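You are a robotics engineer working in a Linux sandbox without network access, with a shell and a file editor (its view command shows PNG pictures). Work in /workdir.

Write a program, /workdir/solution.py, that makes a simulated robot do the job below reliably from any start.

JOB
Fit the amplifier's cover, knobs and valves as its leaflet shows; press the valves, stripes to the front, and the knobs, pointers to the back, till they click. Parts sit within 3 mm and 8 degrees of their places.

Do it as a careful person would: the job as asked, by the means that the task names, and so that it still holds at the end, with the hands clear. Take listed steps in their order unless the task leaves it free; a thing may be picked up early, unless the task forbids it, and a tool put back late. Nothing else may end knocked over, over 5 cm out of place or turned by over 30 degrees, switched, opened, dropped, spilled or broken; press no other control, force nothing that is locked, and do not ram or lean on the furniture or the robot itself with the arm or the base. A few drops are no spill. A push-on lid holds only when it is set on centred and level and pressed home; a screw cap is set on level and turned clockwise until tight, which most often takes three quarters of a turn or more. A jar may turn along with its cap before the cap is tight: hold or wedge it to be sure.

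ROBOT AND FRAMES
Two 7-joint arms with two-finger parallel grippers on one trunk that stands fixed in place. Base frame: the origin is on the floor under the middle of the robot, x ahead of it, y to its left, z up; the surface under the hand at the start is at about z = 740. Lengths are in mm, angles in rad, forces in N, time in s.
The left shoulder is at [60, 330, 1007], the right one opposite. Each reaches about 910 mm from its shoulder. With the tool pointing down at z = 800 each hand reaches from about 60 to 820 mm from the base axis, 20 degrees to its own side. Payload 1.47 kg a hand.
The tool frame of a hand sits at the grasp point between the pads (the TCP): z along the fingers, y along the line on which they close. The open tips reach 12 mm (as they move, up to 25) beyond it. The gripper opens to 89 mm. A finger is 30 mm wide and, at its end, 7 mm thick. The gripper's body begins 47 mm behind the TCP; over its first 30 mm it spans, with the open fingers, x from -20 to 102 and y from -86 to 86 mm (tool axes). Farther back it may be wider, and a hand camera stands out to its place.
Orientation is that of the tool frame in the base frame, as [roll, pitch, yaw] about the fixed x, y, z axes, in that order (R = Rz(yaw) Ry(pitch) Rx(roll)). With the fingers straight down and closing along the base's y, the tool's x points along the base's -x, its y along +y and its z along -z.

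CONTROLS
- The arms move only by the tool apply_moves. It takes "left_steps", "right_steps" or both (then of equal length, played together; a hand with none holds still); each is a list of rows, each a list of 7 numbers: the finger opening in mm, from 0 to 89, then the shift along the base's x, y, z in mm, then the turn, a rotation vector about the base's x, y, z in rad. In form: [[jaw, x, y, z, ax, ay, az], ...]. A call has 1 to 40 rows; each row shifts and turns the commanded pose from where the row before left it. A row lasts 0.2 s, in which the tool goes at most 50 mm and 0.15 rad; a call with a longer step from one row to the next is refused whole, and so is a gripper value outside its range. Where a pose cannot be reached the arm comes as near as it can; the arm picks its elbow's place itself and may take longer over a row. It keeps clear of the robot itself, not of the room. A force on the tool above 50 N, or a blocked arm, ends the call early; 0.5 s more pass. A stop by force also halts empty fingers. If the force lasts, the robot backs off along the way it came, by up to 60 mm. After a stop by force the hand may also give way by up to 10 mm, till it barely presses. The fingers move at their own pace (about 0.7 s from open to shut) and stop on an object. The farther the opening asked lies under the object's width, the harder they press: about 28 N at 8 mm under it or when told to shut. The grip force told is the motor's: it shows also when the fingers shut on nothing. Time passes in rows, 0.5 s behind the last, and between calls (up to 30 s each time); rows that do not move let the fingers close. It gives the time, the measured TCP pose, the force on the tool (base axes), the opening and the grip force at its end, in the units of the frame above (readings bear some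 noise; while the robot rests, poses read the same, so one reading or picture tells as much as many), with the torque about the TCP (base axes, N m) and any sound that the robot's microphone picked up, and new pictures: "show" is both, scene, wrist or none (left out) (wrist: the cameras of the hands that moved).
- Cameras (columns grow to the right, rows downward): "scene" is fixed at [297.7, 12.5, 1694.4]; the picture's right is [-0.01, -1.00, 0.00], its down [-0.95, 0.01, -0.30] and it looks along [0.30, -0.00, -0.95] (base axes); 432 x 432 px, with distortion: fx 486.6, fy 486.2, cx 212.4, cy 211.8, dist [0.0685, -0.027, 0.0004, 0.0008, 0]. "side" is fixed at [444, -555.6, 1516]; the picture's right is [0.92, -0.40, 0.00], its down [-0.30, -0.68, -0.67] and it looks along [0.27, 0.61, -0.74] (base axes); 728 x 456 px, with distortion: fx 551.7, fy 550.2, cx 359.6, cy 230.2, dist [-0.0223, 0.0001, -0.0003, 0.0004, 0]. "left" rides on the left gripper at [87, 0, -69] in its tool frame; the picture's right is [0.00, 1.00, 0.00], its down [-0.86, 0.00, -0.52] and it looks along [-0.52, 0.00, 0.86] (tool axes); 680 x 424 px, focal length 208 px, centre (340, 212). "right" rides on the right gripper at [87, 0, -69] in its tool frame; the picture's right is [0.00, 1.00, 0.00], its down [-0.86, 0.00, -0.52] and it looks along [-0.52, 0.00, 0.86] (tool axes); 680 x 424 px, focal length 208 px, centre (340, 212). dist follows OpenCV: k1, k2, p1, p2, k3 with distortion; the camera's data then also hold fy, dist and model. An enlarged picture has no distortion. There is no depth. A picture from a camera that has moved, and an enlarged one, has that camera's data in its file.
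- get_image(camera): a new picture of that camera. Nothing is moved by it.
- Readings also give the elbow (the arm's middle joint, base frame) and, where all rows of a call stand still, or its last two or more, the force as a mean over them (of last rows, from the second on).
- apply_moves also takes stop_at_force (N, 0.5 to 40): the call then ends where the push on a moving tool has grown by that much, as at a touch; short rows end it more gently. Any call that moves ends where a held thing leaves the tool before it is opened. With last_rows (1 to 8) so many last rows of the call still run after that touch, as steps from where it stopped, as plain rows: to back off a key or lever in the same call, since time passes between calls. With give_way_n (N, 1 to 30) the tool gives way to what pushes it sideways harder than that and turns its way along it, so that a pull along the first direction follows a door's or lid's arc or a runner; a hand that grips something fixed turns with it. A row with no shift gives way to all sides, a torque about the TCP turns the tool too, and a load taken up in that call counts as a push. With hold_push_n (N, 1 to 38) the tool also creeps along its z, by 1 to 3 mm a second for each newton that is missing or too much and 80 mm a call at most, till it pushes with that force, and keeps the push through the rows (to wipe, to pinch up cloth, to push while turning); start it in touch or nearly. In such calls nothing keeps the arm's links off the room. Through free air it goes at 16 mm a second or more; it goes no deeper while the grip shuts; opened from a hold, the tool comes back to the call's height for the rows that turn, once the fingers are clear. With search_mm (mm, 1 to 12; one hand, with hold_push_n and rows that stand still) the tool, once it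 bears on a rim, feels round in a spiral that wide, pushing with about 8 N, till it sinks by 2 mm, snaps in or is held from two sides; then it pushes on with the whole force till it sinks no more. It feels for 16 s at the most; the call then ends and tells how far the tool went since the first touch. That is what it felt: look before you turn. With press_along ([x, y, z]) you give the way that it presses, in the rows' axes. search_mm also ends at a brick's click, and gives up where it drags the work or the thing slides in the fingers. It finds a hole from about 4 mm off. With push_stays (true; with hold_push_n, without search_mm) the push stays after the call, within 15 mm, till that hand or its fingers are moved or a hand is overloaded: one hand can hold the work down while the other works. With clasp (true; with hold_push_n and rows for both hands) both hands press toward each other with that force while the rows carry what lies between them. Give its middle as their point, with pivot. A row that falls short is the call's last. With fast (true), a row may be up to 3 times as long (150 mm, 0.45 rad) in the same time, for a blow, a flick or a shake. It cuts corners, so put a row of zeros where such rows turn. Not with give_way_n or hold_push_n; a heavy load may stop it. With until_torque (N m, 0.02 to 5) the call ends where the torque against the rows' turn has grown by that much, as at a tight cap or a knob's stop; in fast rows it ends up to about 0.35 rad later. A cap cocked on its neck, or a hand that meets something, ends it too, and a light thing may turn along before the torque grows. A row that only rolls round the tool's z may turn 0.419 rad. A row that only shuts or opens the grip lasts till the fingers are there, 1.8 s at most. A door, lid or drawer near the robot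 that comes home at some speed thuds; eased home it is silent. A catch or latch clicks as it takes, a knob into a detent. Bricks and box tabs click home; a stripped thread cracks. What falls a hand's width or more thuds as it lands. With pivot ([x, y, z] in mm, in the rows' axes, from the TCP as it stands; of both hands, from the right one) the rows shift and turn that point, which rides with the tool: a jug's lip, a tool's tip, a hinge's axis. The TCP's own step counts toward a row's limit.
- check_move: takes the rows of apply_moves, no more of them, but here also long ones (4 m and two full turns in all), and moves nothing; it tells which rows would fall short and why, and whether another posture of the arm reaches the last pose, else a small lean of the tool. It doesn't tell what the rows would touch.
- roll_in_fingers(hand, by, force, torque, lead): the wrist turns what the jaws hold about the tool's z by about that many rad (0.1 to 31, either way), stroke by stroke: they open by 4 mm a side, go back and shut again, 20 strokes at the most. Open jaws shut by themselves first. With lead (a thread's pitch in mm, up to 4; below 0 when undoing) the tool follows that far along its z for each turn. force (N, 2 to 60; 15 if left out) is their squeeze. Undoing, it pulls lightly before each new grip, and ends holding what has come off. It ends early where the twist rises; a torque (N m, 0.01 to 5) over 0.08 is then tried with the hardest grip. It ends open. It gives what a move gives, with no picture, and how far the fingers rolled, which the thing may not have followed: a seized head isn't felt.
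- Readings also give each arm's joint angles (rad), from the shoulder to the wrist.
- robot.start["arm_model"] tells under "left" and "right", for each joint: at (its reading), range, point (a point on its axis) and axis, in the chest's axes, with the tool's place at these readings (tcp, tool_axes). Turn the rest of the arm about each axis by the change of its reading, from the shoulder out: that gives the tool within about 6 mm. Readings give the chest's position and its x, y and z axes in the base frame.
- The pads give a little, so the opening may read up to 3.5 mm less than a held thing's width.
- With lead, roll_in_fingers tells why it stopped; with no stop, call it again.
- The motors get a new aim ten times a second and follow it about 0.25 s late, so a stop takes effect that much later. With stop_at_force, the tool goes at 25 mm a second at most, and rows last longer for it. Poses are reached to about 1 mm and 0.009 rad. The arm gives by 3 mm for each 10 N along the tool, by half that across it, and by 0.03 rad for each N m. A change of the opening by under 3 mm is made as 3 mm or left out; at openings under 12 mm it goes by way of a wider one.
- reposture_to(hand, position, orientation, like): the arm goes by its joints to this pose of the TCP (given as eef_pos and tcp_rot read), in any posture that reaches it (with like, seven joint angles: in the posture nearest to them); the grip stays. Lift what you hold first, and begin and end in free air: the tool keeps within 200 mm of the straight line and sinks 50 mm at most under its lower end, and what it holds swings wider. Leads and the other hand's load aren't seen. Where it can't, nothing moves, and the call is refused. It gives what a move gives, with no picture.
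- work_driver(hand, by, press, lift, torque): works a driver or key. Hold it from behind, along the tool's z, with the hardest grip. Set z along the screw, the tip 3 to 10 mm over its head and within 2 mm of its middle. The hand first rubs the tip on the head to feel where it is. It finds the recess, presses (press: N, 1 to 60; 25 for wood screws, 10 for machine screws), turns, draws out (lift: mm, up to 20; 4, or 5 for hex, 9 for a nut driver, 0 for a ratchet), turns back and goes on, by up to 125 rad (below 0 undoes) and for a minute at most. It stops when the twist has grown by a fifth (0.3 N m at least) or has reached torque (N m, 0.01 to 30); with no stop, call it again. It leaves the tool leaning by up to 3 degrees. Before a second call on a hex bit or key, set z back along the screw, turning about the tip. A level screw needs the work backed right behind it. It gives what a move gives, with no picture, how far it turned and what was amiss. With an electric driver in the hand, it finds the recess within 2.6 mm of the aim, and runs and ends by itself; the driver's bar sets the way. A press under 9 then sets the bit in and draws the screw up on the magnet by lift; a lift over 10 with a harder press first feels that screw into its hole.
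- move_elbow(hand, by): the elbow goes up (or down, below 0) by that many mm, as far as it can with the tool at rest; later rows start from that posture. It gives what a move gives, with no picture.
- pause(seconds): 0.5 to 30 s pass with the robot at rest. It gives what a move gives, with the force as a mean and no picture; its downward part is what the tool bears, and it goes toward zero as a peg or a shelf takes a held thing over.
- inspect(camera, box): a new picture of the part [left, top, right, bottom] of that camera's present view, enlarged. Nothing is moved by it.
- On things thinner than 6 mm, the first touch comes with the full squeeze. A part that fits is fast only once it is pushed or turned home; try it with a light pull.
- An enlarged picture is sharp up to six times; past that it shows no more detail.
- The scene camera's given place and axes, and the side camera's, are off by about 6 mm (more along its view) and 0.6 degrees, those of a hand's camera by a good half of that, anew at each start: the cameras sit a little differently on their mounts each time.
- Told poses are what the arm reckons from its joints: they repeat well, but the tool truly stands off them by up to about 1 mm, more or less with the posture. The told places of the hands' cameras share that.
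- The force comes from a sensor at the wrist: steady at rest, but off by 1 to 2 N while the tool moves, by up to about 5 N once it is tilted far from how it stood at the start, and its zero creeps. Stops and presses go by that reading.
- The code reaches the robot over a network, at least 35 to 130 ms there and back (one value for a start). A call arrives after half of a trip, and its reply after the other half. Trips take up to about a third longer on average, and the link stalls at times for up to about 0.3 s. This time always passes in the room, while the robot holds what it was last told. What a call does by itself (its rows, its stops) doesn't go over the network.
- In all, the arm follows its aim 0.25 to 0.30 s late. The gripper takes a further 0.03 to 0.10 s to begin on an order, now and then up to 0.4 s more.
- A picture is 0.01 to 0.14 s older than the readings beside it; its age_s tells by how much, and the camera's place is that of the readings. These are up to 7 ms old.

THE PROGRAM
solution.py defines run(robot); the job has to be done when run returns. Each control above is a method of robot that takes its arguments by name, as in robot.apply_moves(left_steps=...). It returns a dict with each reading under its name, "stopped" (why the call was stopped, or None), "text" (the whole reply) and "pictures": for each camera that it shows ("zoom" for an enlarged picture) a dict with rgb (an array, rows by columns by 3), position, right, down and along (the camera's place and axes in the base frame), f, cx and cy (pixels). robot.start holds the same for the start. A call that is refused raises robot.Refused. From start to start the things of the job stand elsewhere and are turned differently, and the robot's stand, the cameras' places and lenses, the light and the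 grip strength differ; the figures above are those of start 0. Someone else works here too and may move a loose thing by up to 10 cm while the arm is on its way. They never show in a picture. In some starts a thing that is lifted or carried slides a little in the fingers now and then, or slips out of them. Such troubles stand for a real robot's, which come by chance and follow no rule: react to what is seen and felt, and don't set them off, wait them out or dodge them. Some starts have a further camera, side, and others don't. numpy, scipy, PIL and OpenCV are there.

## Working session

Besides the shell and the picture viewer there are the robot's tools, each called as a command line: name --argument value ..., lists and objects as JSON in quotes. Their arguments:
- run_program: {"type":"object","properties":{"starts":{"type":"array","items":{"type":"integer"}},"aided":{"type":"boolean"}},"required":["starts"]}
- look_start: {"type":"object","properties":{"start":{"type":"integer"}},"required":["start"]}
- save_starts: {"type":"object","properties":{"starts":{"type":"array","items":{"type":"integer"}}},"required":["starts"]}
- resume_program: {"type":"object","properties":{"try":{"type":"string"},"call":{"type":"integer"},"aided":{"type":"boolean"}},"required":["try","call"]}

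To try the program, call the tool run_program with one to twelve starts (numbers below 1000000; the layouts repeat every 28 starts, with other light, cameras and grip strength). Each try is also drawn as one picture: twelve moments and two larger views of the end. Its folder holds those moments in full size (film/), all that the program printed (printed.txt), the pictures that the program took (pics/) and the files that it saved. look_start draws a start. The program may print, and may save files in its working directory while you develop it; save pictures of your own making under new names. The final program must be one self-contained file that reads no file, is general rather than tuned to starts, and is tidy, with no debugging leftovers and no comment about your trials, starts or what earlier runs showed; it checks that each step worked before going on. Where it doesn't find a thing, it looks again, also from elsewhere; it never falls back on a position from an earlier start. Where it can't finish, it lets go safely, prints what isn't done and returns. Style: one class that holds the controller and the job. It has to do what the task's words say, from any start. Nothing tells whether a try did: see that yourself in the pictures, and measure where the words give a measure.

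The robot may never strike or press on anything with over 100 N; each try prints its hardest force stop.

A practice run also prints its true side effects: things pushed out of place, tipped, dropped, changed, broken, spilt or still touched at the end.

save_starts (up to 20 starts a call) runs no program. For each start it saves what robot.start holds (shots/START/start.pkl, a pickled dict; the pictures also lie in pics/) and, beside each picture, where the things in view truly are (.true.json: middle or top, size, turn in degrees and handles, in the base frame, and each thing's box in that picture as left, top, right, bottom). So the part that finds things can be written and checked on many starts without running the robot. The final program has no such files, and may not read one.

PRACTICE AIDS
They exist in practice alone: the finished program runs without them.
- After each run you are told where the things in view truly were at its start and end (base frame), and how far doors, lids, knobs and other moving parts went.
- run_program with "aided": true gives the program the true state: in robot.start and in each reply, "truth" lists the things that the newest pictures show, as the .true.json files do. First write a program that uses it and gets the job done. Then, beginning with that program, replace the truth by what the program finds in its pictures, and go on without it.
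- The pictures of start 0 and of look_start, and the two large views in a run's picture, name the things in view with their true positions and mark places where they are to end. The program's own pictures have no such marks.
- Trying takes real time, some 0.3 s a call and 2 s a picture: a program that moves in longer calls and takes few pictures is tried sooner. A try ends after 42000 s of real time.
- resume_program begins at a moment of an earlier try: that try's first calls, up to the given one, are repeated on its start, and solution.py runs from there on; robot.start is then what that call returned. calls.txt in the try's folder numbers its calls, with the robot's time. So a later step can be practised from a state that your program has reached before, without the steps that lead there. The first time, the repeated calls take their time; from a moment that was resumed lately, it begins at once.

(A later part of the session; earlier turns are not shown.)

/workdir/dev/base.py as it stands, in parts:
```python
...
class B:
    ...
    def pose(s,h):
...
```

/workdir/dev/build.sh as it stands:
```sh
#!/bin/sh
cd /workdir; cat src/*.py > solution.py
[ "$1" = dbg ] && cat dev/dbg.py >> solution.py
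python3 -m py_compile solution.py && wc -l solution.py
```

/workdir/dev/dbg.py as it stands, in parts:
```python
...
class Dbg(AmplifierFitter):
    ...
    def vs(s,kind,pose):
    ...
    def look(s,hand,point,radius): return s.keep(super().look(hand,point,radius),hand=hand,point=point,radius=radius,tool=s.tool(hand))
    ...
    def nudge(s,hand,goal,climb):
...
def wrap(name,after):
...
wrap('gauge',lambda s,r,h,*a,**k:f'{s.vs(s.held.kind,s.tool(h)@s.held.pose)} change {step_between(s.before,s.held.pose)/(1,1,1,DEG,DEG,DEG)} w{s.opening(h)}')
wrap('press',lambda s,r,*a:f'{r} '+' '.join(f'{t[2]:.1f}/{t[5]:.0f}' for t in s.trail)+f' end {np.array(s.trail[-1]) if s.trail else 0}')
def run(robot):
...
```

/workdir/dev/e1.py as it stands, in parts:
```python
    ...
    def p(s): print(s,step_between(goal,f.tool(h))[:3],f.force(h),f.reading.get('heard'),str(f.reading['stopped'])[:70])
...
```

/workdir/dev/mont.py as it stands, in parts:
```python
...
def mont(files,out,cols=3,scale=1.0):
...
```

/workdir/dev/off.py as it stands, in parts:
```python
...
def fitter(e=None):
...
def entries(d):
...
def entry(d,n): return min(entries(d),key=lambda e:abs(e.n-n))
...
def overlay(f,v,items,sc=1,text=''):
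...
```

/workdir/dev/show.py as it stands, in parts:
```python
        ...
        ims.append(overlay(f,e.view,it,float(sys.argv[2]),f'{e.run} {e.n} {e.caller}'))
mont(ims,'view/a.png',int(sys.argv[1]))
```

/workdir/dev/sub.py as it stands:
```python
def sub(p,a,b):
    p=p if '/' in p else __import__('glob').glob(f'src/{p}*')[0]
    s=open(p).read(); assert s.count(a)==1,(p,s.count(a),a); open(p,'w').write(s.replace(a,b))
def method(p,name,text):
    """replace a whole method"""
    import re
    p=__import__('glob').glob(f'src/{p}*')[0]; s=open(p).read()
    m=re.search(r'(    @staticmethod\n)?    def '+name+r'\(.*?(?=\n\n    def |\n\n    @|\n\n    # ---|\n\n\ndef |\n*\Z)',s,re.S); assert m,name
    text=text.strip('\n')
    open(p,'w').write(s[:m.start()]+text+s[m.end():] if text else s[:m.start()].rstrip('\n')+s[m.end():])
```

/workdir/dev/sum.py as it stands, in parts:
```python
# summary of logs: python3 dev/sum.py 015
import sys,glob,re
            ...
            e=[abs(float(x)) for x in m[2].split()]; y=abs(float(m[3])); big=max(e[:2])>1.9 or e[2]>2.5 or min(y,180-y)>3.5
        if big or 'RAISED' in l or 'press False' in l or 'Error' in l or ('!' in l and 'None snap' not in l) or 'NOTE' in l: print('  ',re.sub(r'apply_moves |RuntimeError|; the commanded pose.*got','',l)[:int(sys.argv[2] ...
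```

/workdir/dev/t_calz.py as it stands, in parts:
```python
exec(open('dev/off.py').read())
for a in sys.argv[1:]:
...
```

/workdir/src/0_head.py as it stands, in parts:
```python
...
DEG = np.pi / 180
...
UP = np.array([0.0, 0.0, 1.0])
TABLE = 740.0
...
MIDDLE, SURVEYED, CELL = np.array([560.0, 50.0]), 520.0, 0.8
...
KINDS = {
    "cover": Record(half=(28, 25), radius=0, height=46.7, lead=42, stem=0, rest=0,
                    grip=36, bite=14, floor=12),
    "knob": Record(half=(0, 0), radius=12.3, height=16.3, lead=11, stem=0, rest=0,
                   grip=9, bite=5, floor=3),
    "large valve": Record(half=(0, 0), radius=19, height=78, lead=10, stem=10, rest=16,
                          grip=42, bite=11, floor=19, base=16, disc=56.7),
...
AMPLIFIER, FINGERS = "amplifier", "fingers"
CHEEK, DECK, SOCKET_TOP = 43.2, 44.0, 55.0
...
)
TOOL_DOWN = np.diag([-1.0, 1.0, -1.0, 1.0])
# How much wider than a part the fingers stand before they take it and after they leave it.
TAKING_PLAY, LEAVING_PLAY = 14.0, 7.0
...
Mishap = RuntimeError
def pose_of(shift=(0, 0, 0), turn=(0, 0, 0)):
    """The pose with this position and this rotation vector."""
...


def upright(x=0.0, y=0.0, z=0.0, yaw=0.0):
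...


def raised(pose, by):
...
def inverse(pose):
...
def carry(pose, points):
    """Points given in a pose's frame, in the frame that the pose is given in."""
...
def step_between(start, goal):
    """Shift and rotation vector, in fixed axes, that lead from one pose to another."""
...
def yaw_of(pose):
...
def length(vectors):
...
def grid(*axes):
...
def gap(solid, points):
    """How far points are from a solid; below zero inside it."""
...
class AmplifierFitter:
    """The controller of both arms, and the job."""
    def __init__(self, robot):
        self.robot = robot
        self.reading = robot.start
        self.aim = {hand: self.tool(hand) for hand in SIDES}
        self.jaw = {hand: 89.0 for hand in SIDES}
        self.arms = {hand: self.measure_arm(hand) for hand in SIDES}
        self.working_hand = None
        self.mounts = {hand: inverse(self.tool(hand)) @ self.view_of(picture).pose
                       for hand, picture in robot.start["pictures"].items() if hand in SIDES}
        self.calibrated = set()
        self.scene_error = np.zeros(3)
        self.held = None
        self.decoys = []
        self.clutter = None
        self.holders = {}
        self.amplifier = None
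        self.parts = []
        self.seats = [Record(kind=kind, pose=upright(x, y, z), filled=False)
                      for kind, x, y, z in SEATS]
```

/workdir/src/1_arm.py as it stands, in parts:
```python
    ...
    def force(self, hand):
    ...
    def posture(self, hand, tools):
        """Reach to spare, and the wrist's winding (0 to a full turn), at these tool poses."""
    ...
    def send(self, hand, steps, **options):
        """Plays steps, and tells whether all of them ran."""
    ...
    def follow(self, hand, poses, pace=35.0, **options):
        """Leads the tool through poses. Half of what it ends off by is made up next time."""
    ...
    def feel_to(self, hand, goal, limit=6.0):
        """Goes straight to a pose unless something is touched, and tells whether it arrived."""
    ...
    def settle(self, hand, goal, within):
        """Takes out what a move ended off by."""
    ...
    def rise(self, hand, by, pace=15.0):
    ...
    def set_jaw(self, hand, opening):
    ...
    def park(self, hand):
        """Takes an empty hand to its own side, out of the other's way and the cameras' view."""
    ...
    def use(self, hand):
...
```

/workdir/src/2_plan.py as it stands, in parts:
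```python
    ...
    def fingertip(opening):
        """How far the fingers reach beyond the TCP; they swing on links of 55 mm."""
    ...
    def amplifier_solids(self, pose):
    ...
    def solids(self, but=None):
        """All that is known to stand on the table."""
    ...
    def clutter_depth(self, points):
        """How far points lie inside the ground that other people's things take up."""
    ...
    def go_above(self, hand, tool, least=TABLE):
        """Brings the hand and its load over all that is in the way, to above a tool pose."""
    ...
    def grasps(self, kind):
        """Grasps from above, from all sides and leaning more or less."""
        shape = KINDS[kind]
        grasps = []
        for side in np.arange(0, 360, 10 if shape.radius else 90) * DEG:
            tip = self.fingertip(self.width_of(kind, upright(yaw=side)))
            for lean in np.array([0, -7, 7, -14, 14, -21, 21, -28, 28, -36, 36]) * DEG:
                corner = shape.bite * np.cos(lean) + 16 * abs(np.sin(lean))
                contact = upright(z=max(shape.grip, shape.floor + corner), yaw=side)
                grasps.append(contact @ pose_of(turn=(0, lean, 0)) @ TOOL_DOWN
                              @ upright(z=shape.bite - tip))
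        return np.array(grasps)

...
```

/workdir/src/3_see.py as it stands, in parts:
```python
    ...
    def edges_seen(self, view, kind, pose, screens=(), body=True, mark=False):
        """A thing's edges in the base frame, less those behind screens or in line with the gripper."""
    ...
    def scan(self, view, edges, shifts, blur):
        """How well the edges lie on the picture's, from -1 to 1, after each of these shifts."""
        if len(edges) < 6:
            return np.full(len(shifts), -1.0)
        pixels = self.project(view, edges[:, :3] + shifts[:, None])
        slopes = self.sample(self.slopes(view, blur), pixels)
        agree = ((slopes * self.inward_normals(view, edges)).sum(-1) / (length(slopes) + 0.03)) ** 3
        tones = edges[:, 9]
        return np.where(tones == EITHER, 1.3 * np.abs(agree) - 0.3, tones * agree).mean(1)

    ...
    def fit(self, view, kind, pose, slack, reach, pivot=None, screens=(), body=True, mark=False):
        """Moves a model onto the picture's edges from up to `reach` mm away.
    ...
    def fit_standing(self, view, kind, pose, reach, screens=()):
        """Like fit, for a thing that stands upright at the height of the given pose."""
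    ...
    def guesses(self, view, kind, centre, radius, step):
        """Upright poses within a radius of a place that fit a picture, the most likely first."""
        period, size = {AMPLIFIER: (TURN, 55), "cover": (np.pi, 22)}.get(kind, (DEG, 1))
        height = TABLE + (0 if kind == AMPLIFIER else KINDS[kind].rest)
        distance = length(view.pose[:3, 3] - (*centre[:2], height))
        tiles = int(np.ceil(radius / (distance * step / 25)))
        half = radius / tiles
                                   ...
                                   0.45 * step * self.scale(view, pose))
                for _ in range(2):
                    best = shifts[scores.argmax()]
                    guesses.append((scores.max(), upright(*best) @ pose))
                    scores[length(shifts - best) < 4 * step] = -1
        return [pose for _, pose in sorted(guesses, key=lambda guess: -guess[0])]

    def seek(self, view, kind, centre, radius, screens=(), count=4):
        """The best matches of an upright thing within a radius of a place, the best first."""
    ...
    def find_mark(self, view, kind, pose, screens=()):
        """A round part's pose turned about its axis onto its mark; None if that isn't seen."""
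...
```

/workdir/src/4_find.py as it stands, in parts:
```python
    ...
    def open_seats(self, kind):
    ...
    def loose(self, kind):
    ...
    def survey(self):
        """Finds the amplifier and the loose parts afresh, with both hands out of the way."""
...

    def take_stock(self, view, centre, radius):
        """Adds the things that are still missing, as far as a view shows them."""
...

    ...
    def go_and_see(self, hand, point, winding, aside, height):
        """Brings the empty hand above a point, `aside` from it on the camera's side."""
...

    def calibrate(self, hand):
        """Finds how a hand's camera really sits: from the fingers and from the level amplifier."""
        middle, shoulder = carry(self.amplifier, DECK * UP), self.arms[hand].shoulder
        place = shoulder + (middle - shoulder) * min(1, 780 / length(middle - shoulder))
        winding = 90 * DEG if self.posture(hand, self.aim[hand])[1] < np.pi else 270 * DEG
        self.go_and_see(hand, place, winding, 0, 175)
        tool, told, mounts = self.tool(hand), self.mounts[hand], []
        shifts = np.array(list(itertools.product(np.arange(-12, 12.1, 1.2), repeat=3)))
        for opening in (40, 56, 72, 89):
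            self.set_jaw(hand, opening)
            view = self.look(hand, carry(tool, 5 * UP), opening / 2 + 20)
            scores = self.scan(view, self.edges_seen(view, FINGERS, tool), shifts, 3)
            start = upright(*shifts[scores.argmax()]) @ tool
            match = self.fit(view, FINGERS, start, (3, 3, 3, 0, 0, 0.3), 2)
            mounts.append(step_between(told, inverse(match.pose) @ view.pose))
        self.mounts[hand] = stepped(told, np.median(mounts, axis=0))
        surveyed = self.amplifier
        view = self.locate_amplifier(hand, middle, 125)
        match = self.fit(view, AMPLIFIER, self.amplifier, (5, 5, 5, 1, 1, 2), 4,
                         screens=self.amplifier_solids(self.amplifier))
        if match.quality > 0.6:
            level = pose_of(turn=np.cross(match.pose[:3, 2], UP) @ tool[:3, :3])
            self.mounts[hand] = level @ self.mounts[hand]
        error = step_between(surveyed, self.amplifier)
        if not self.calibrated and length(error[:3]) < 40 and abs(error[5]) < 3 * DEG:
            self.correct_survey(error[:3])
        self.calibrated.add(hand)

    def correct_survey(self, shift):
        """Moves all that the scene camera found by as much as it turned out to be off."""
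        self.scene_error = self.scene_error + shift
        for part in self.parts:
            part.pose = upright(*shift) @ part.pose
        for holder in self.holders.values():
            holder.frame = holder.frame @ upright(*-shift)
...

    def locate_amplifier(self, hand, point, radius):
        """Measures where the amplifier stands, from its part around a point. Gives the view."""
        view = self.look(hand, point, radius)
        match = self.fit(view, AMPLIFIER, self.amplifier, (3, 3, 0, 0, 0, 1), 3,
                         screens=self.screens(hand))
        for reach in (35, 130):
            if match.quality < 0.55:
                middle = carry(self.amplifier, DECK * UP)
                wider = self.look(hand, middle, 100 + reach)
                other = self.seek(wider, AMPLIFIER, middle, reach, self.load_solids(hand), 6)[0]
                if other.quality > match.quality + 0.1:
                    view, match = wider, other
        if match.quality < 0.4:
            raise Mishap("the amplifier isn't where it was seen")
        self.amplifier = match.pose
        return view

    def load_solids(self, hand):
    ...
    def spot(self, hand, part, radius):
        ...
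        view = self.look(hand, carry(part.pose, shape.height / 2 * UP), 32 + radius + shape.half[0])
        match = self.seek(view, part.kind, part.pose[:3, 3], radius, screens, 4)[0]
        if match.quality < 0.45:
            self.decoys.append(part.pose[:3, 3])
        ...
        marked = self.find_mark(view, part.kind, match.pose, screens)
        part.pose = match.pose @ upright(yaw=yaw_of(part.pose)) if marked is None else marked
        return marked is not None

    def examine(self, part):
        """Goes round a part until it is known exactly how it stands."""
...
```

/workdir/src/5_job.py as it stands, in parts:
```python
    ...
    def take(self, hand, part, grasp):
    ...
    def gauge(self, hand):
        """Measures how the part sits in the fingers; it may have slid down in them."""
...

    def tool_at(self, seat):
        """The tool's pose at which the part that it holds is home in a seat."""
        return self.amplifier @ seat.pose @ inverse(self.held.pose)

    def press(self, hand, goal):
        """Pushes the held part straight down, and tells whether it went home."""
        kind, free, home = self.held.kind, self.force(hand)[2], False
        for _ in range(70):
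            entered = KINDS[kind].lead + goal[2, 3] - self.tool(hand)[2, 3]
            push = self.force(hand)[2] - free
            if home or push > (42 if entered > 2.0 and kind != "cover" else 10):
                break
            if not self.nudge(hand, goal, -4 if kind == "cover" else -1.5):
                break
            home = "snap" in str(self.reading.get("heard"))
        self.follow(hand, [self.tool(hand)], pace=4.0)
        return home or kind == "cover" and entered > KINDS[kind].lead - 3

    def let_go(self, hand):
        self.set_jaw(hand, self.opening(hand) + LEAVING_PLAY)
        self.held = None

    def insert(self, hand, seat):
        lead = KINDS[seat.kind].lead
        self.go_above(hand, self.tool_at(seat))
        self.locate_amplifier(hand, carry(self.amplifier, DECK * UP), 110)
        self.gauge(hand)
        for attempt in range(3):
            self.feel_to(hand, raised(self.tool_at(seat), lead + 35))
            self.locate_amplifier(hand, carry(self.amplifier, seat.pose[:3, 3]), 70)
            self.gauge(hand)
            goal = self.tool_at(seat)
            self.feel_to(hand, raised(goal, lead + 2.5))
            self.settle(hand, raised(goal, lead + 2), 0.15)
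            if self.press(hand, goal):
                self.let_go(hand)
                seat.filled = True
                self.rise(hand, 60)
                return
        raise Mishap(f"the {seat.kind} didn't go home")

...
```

```bash
cd /workdir && cat > dev/t_c.py <<'E'
exec(open('dev/off.py').read())
ims=[]
for e in entries('015_start5'):
    if e.caller!='calibrate': continue
    f=fitter(e); sh=grid(*[np.arange(-12,12.1,1.2)]*3); sc=f.scan(e.view,f.edges_seen(e.view,FINGERS,e.tool),sh,3)
    m=f.fit(e.view,FINGERS,upright(*sh[sc.argmax()])@e.tool,(3,3,3,0,0,.3),2); print(m.quality,(inverse(e.tool)@m.pose)[:3,3],e.view.opening)
    ims.append(overlay(f,e.view,[f.edges_seen(e.view,FINGERS,m.pose)],.8))
e=entry('015_start6',232); f=fitter(e); k='large valve'; p=[p for p in f.parts if p.kind==k][0]
print(p.pose[:3,3],[g[:3,3] for g in f.guesses(e.view,k,p.pose[:3,3],6,1)])
for scr in ([],f.solids(p)):
    m=f.fit_standing(e.view,k,p.pose,1.5,scr); print(m.quality,m.pose[:3,3],len(f.edges_seen(e.view,k,p.pose,scr)))
mont(ims,'view/a.png',2)
E
python3 dev/t_c.py | cut -c1-420
```

```text
0.7608695652173914 [3.64 0.73 0.44] 40.4
0.8695652173913043 [3.67 0.73 0.43] 56.4
0.4782608695652174 [-0.72 -1.74  6.19] 72.5
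0.5434782608695652 [ 0.26 -1.71  4.26] 88.8
[623.08  94.87 756.  ] [array([626.58,  93.37, 756.  ]), array([617.58,  92.37, 756.  ])]
0.6349206349206349 [623.17  94.55 756.  ] 63
0.6349206349206349 [623.17  94.55 756.  ] 63
```

View /workdir/view/a.png

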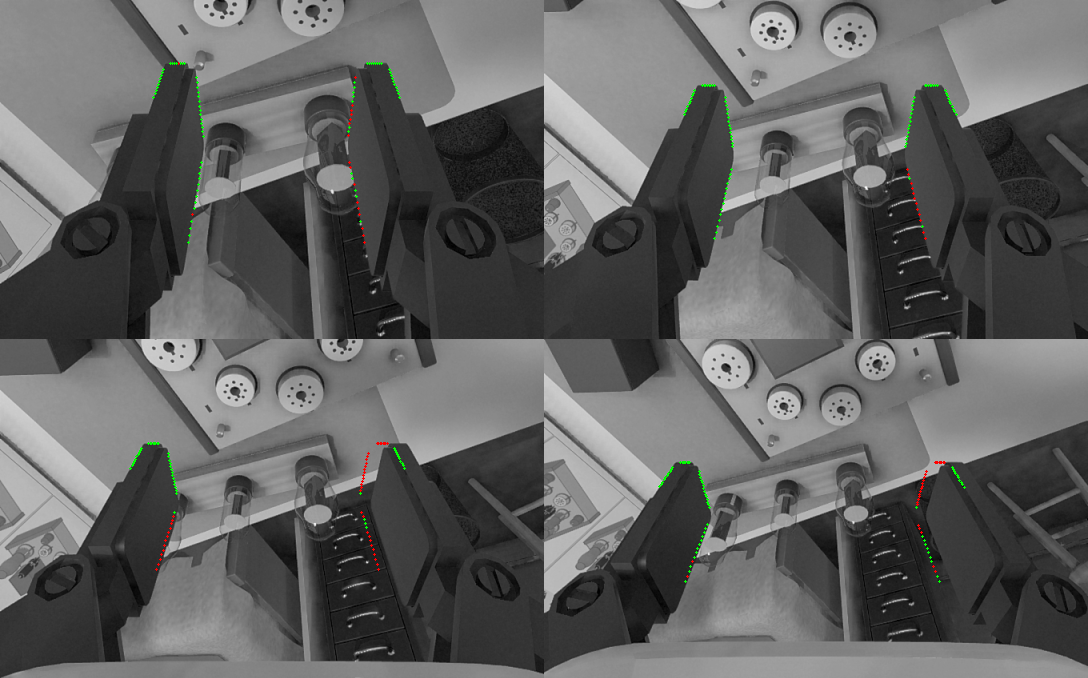

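```bash
cd /workdir && python3 - <<'E'
exec(open('dev/sub.py').read())
sub('3','''                for _ in range(2):
                    best''','''                for _ in range(1 if period > DEG else 5):
                    best''')
sub('3','< 4 * step] = -1','< 3 * step] = -1')
sub('3','(length(slopes) + 0.03)','(length(slopes) + 0.02)')
method('4','calibrate','''
    def calibrate(self, hand):
        """Finds how a hand's camera really sits: from the fingers and from the level amplifier."""
        middle, shoulder = carry(self.amplifier, DECK * UP), self.arms[hand].shoulder
        place = shoulder + (middle - shoulder) * min(1, 780 / length(middle - shoulder))
        winding = 90 * DEG if self.posture(hand, self.aim[hand])[1] < np.pi else 270 * DEG
        self.go_and_see(hand, place, winding, 0, 175)
        self.sight_fingers(hand)
        surveyed, tool = self.amplifier, self.tool(hand)
        view = self.locate_amplifier(hand, middle, 125)
        match = self.fit(view, AMPLIFIER, self.amplifier, (5, 5, 5, 1, 1, 2), 4,
                         screens=self.amplifier_solids(self.amplifier))
        if match.quality > 0.55:
            level = pose_of(turn=np.cross(match.pose[:3, 2], UP) @ tool[:3, :3])
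            self.mounts[hand] = level @ self.mounts[hand]
            too_high = (tool @ level @ inverse(tool) @ match.pose)[2, 3] - TABLE
            self.mounts[hand][:3, 3] *= 1 - 0.7 * too_high / max(60, (view.pose - tool)[2, 3])
        error = step_between(surveyed, self.amplifier)
        if not self.calibrated and length(error[:3]) < 40 and abs(error[5]) < 3 * DEG:
            self.correct_survey(error[:3])
        self.calibrated.add(hand)

    def sight_fingers(self, hand):
        tool, views = self.tool(hand), []
        for opening in (40, 56, 72, 89):
            self.set_jaw(hand, opening)
            views.append(self.look(hand, carry(tool, 5 * UP), opening / 2 + 20))
        shifts = grid(*[np.linspace(-12, 12, 21)] * 3)
        scores = sum(self.scan(view, self.edges_seen(view, FINGERS, tool), shifts, 2) for view in views)
        start = upright(*shifts[scores.argmax()]) @ tool
        match, view = max(((self.fit(view, FINGERS, start, (3, 3, 3, 0, 0, 0.3), 1.5), view)
                           for view in views), key=lambda sighting: sighting[0].quality)
        self.mounts[hand] = inverse(match.pose) @ view.pose
''')
method('4','locate_amplifier','''
    def locate_amplifier(self, hand, point, radius):
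        """Measures where the amplifier stands, from its part around a point. Gives the view."""
        view = self.look(hand, point, radius)
        match = self.fit_standing(view, AMPLIFIER, self.amplifier, 3, self.load_solids(hand))
        for reach in (35, 130):
            if match.quality < 0.5:
                middle = carry(self.amplifier, DECK * UP)
                wider = self.look(hand, middle, 100 + reach)
                other = self.seek(wider, AMPLIFIER, middle, reach, self.load_solids(hand), 6)[0]
                if other.quality > match.quality + 0.1:
                    view, match = wider, other
        if match.quality < 0.4:
            raise Mishap("the amplifier isn't where it was seen")
        self.amplifier = match.pose
        return view
''')
sub('4','''        match = self.seek(view, part.kind, part.pose[:3, 3], radius, screens, 4)[0]
''','''        match = max(self.fit_standing(view, part.kind, part.pose, 2, screens),
                    *self.seek(view, part.kind, part.pose[:3, 3], radius, screens, 5),
                    key=lambda match: match.quality)
''')
sub('4','part.pose = match.pose @ upright(yaw=yaw_of(part.pose)) if marked is None else marked','part.pose = upright(*match.pose[:3, 3], yaw_of(part.pose)) if marked is None else marked')
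sub('4','''    def take_stock(''','''    def sweep(self, kind):
        """Looks over the table with the hands' cameras until nothing of a kind is missing."""
        for x, y in itertools.product((600, 380), (400, 180, -40, -260)):
            if self.amplifier is None or len(self.loose(kind)) < len(self.open_seats(kind)):
                hand, place = "left" if y > 0 else "right", np.array([x + 60, y, TABLE])
                self.use(hand)
                self.go_and_see(hand, place, np.pi, -60, 240)
                self.take_stock(self.look(hand, place, 230), place, 170)

    def take_stock(''')
sub('2','''            for lean in np.array([0, -7, 7, -14, 14, -21, 21, -28, 28, -36, 36]) * DEG:
''','''            for lean in LEANS[kind == "knob":]:
''')
sub('0','''TOOL_DOWN =''','''# The leans of a grasp. A knob takes no upright one, as a fingertip's corner is to press it.
LEANS = np.array([0, -7, 7, -14, 14, -21, 21, -28, 28, -36, 36]) * DEG
TOOL_DOWN =''')
E
python3 - <<'E'
s=open('/workdir/src/5_job.py').read()
i=s.index('    def tool_at(')
open('/workdir/src/5_job.py','w').write(s[:i]+'''    def tool_at(self, seat):
        """The tool's pose at which the part that it holds is home in a seat."""
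        return self.amplifier @ seat.pose @ inverse(self.held.pose)

    def clicked(self):
        return "snap" in str(self.reading.get("heard"))

    def press(self, hand, goal, stride, limit, firmly=False):
        """Pushes straight down towards a pose, and tells whether something clicked.

        `limit` gives the force that is allowed after a way made since the first touch.
        The arm gives sideways under load, so each step steers by both the pose and the force.
        """
        free, touch, clicked = self.force(hand), None, False
        for _ in range(60):
            load, height = self.force(hand) - free, self.tool(hand)[2, 3]
            if touch is None and load[2] > 1.8:
                touch = height
            if clicked or height < goal[2, 3] - 5 or load[2] > limit((touch or height) - height):
                break
            moved = self.nudge(hand, upright(*load[:2] / 4) @ goal, -stride)
            clicked = self.clicked()
            if not moved:
                break
        if firmly and not clicked and load[2] > 15:
            way = step_between(self.tool(hand), self.aim[hand])[:3]
            self.send(hand, [np.zeros(6)] * 14, hold_push_n=38, press_along=list(way / length(way)))
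            clicked = self.clicked()
        self.unload(hand, free)
        return clicked

    def unload(self, hand, free):
        """Takes the strain out of the arm without moving the tool."""
        self.follow(hand, [self.tool(hand)], pace=4.0)
        for _ in range(4):
            load = self.force(hand) - free
            if length(load) > 1.5:
                self.send(hand, [np.r_[0.3 * load, 0, 0, 0]])
        self.aim[hand] = self.tool(hand)

    def let_go(self, hand):
        self.set_jaw(hand, self.opening(hand) + LEAVING_PLAY)
        self.held = None
        self.rise(hand, 45)

    def set_on(self, hand, goal):
        """Lowers the held part onto its seat, a valve till it clicks. Tells whether that worked."""
        kind = self.held.kind
        self.feel_to(hand, raised(goal, KINDS[kind].lead + 2.5), 4.0)
        self.settle(hand, raised(goal, (self.tool(hand) - goal)[2, 3]), 0.15)
        if "valve" in kind:
            return self.press(hand, goal, 1.5, lambda way: 32 if way > 2.2 else 11)
        self.press(hand, goal, 3 if kind == "cover" else 1.5, lambda way: 6)
        return self.tool(hand)[2, 3] - goal[2, 3] < (12 if kind == "cover" else 5)

    def insert(self, hand, seat):
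        """Brings the held part into its seat, and tells whether it is there."""
        self.go_above(hand, self.tool_at(seat))
        self.gauge(hand)
        self.locate_amplifier(hand, carry(self.amplifier, DECK * UP), 110)
        for aside in ((0, 0), (0, 0), (1.1, 0), (-1.1, 0), (0, 0.9), (0, -0.9)):
            self.feel_to(hand, raised(self.tool_at(seat), KINDS[seat.kind].lead + 35))
            self.locate_amplifier(hand, carry(self.amplifier, seat.pose[:3, 3]), 70)
            self.gauge(hand)
            if self.set_on(hand, self.tool_at(seat) @ upright(*aside)):
                return True
            self.rise(hand, 15, pace=3.0)
        return False

    def set_down(self, hand, pose):
        """Puts the held part down where it can stand, to be taken again."""
        self.go_above(hand, pose @ inverse(self.held.pose))
        self.gauge(hand)
        goal = pose @ inverse(self.held.pose)
        self.feel_to(hand, raised(goal, 4), 4.0)
        self.press(hand, goal, 1.5, lambda way: 3)
        self.parts.append(Record(kind=self.held.kind, pose=pose, examined=False))
        self.let_go(hand)

    def seated_pose(self, hand, seat):
        """Measures a part that has just been left in its seat."""
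        kind, pose = seat.kind, self.amplifier @ seat.pose
        view = self.look(hand, carry(pose, KINDS[kind].height / 2 * UP), 35 + KINDS[kind].half[0])
        match = self.fit(view, kind, pose, (0.7, 0.7, 2, 1, 1, 2 * (kind == "cover")), 2.5,
                         screens=self.solids())
        marked = None if kind == "cover" else self.find_mark(view, kind, match.pose, self.solids())
        return Record(pose=match.pose if marked is None else marked, quality=match.quality)

    def press_knob(self, hand, pose):
        """Presses on a knob's middle with the rounded corner of the shut fingers."""
        self.set_jaw(hand, 0)
        corners = carry(self.aim[hand], [(x, 0, self.fingertip(0) - 4) for x in (-11, 11)])
        shift = carry(pose, (KINDS["knob"].height + 4) * UP) - corners[corners[:, 2].argmin()]
        goal, clicked = upright(*shift) @ self.aim[hand], False
        for _ in range(3):
            if not clicked:
                self.feel_to(hand, raised(goal, 3))
                self.settle(hand, raised(goal, 2), 0.3)
                clicked = self.press(hand, goal, 2.5, lambda way: 24, firmly=True)
        self.rise(hand, 45)
        return clicked

    # ---------------------------------------------------------------- the job

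    def best_plan(self, part, goal, but):
        """The plan for a part; a cover may also go on turned by half a turn."""
        plans = []
        for flip in (0, np.pi)[:1 + (part.kind == "cover")]:
            turned = Record(kind=part.kind, pose=part.pose @ upright(yaw=flip))
            plans.append(Record(**vars(self.plan(turned, goal, but)), part=but, pose=turned.pose))
        return min(plans, key=lambda plan: plan.cost)

    def stopovers(self, part):
        """Poses in which a part can be put down on its way."""
        places = [part.pose[:3, 3]]
        if "valve" not in part.kind:
            others = [other.pose for other in self.parts] + [self.amplifier]
            ground = cv2.convexHull(np.array([pose[:2, 3] for pose in others], np.float32))
            places = grid(*[np.arange(middle - 400, middle + 400, 35) for middle in MIDDLE], [TABLE])
            room = np.min([gap(solid, places + 10 * UP) for solid in self.solids(part)], axis=0)
            room = np.minimum(room, -self.clutter_depth(places))
            places = [place for place in places[room > 25 + KINDS[part.kind].half[0]]
                      if cv2.pointPolygonTest(ground, tuple(place[:2]), True) > -25]
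            places.sort(key=lambda place: length(place[:2] - (420, 0)))
        return [upright(*place, yaw) for place in places[:15:3] for yaw in np.arange(0, 360, 30) * DEG]

    def plan_stopover(self, part, goal):
        """The plan to the pose from which a second grasp brings a part to its goal best."""
        plans = [self.best_plan(part, pose, part) for pose in self.stopovers(part)]
        for plan in plans:
            if np.isfinite(plan.cost):
                plan.cost += self.best_plan(Record(kind=part.kind, pose=plan.goal), goal, part).cost
        return min(plans, key=lambda plan: plan.cost, default=Record(cost=np.inf))

    def choose(self, kind):
        """The seat to fill next and its plan, leaving the other part of the kind a good one."""
        choices = [[(seat, self.best_plan(part, self.amplifier @ seat.pose, part))
                    for part, seat in zip(self.loose(kind), seats)]
                   for seats in itertools.permutations(self.open_seats(kind))]
        choice = min(choices, key=lambda choice: sum(min(plan.cost, 999) for _, plan in choice))
        return min(choice, key=lambda pair: pair[1].cost)

    def fit_one(self, kind):
        self.sweep(kind)
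        if self.amplifier is None or not self.loose(kind):
            raise Mishap(f"no {kind if self.amplifier is not None else AMPLIFIER} is to be found")
        for part in self.loose(kind):
            if not part.examined:
                self.examine(part)
        seat, plan = self.choose(kind)
        if plan.cost > 40:
            stopover = self.plan_stopover(plan.part, plan.goal)
            if stopover.cost + 15 < plan.cost:
                seat, plan = None, stopover
        if not np.isfinite(plan.cost):
            raise Mishap(f"no hand can bring a {kind} to its place")
        hand, plan.part.pose = plan.hand, plan.pose
        self.take(hand, plan.part, plan.grasp)
        if seat is None:
            return self.set_down(hand, plan.goal)
        if not self.insert(hand, seat):
            raise Mishap(f"the {kind} didn't go into its seat")
        self.let_go(hand)
        seen = self.seated_pose(hand, seat)
        if kind == "knob" and not self.press_knob(hand, seen.pose):
            raise Mishap("the knob didn't click")
        seat.filled = True

    def run(self):
        self.survey()
        for kind in KINDS:
            mishaps = 0
            while self.open_seats(kind):
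                try:
                    self.fit_one(kind)
                except Mishap as mishap:
                    print(mishap)
                    mishaps += 1
                    if self.held or mishaps > 2:
                        if self.opening(self.working_hand) < 10:
                            self.held = None
                            self.survey()
                        return
                    self.survey()
        self.park(self.working_hand)


def run(robot):
    AmplifierFitter(robot).run()
''')
E
cd /workdir && python3 - <<'E'
exec(open('dev/sub.py').read())
sub('dev/dbg.py',"wrap('press',lambda s,r,*a:","wrap('seated_pose',lambda s,r,h,seat:s.vs(seat.kind,r.pose)+f' off {step_between(s.amplifier@seat.pose,r.pose)/(1,1,1,DEG,DEG,DEG)}')\nwrap('set_on',lambda s,r,*a:r)\nwrap('press_knob',lambda s,r,*a:r)\nwrap('set_down',lambda s,r,h,p:f'NOTE {p[:3,3]}')\nwrap('press',lambda s,r,*a,**k:")
sub('dev/sum.py',"'press False' in l","'set_on False' in l or 'press_knob False' in l")
sub('dev/sum.py',"and 'None snap' not in l)","and 'snap' not in l)")
E
dev/build.sh dbg
```

```text
1293 solution.py
```

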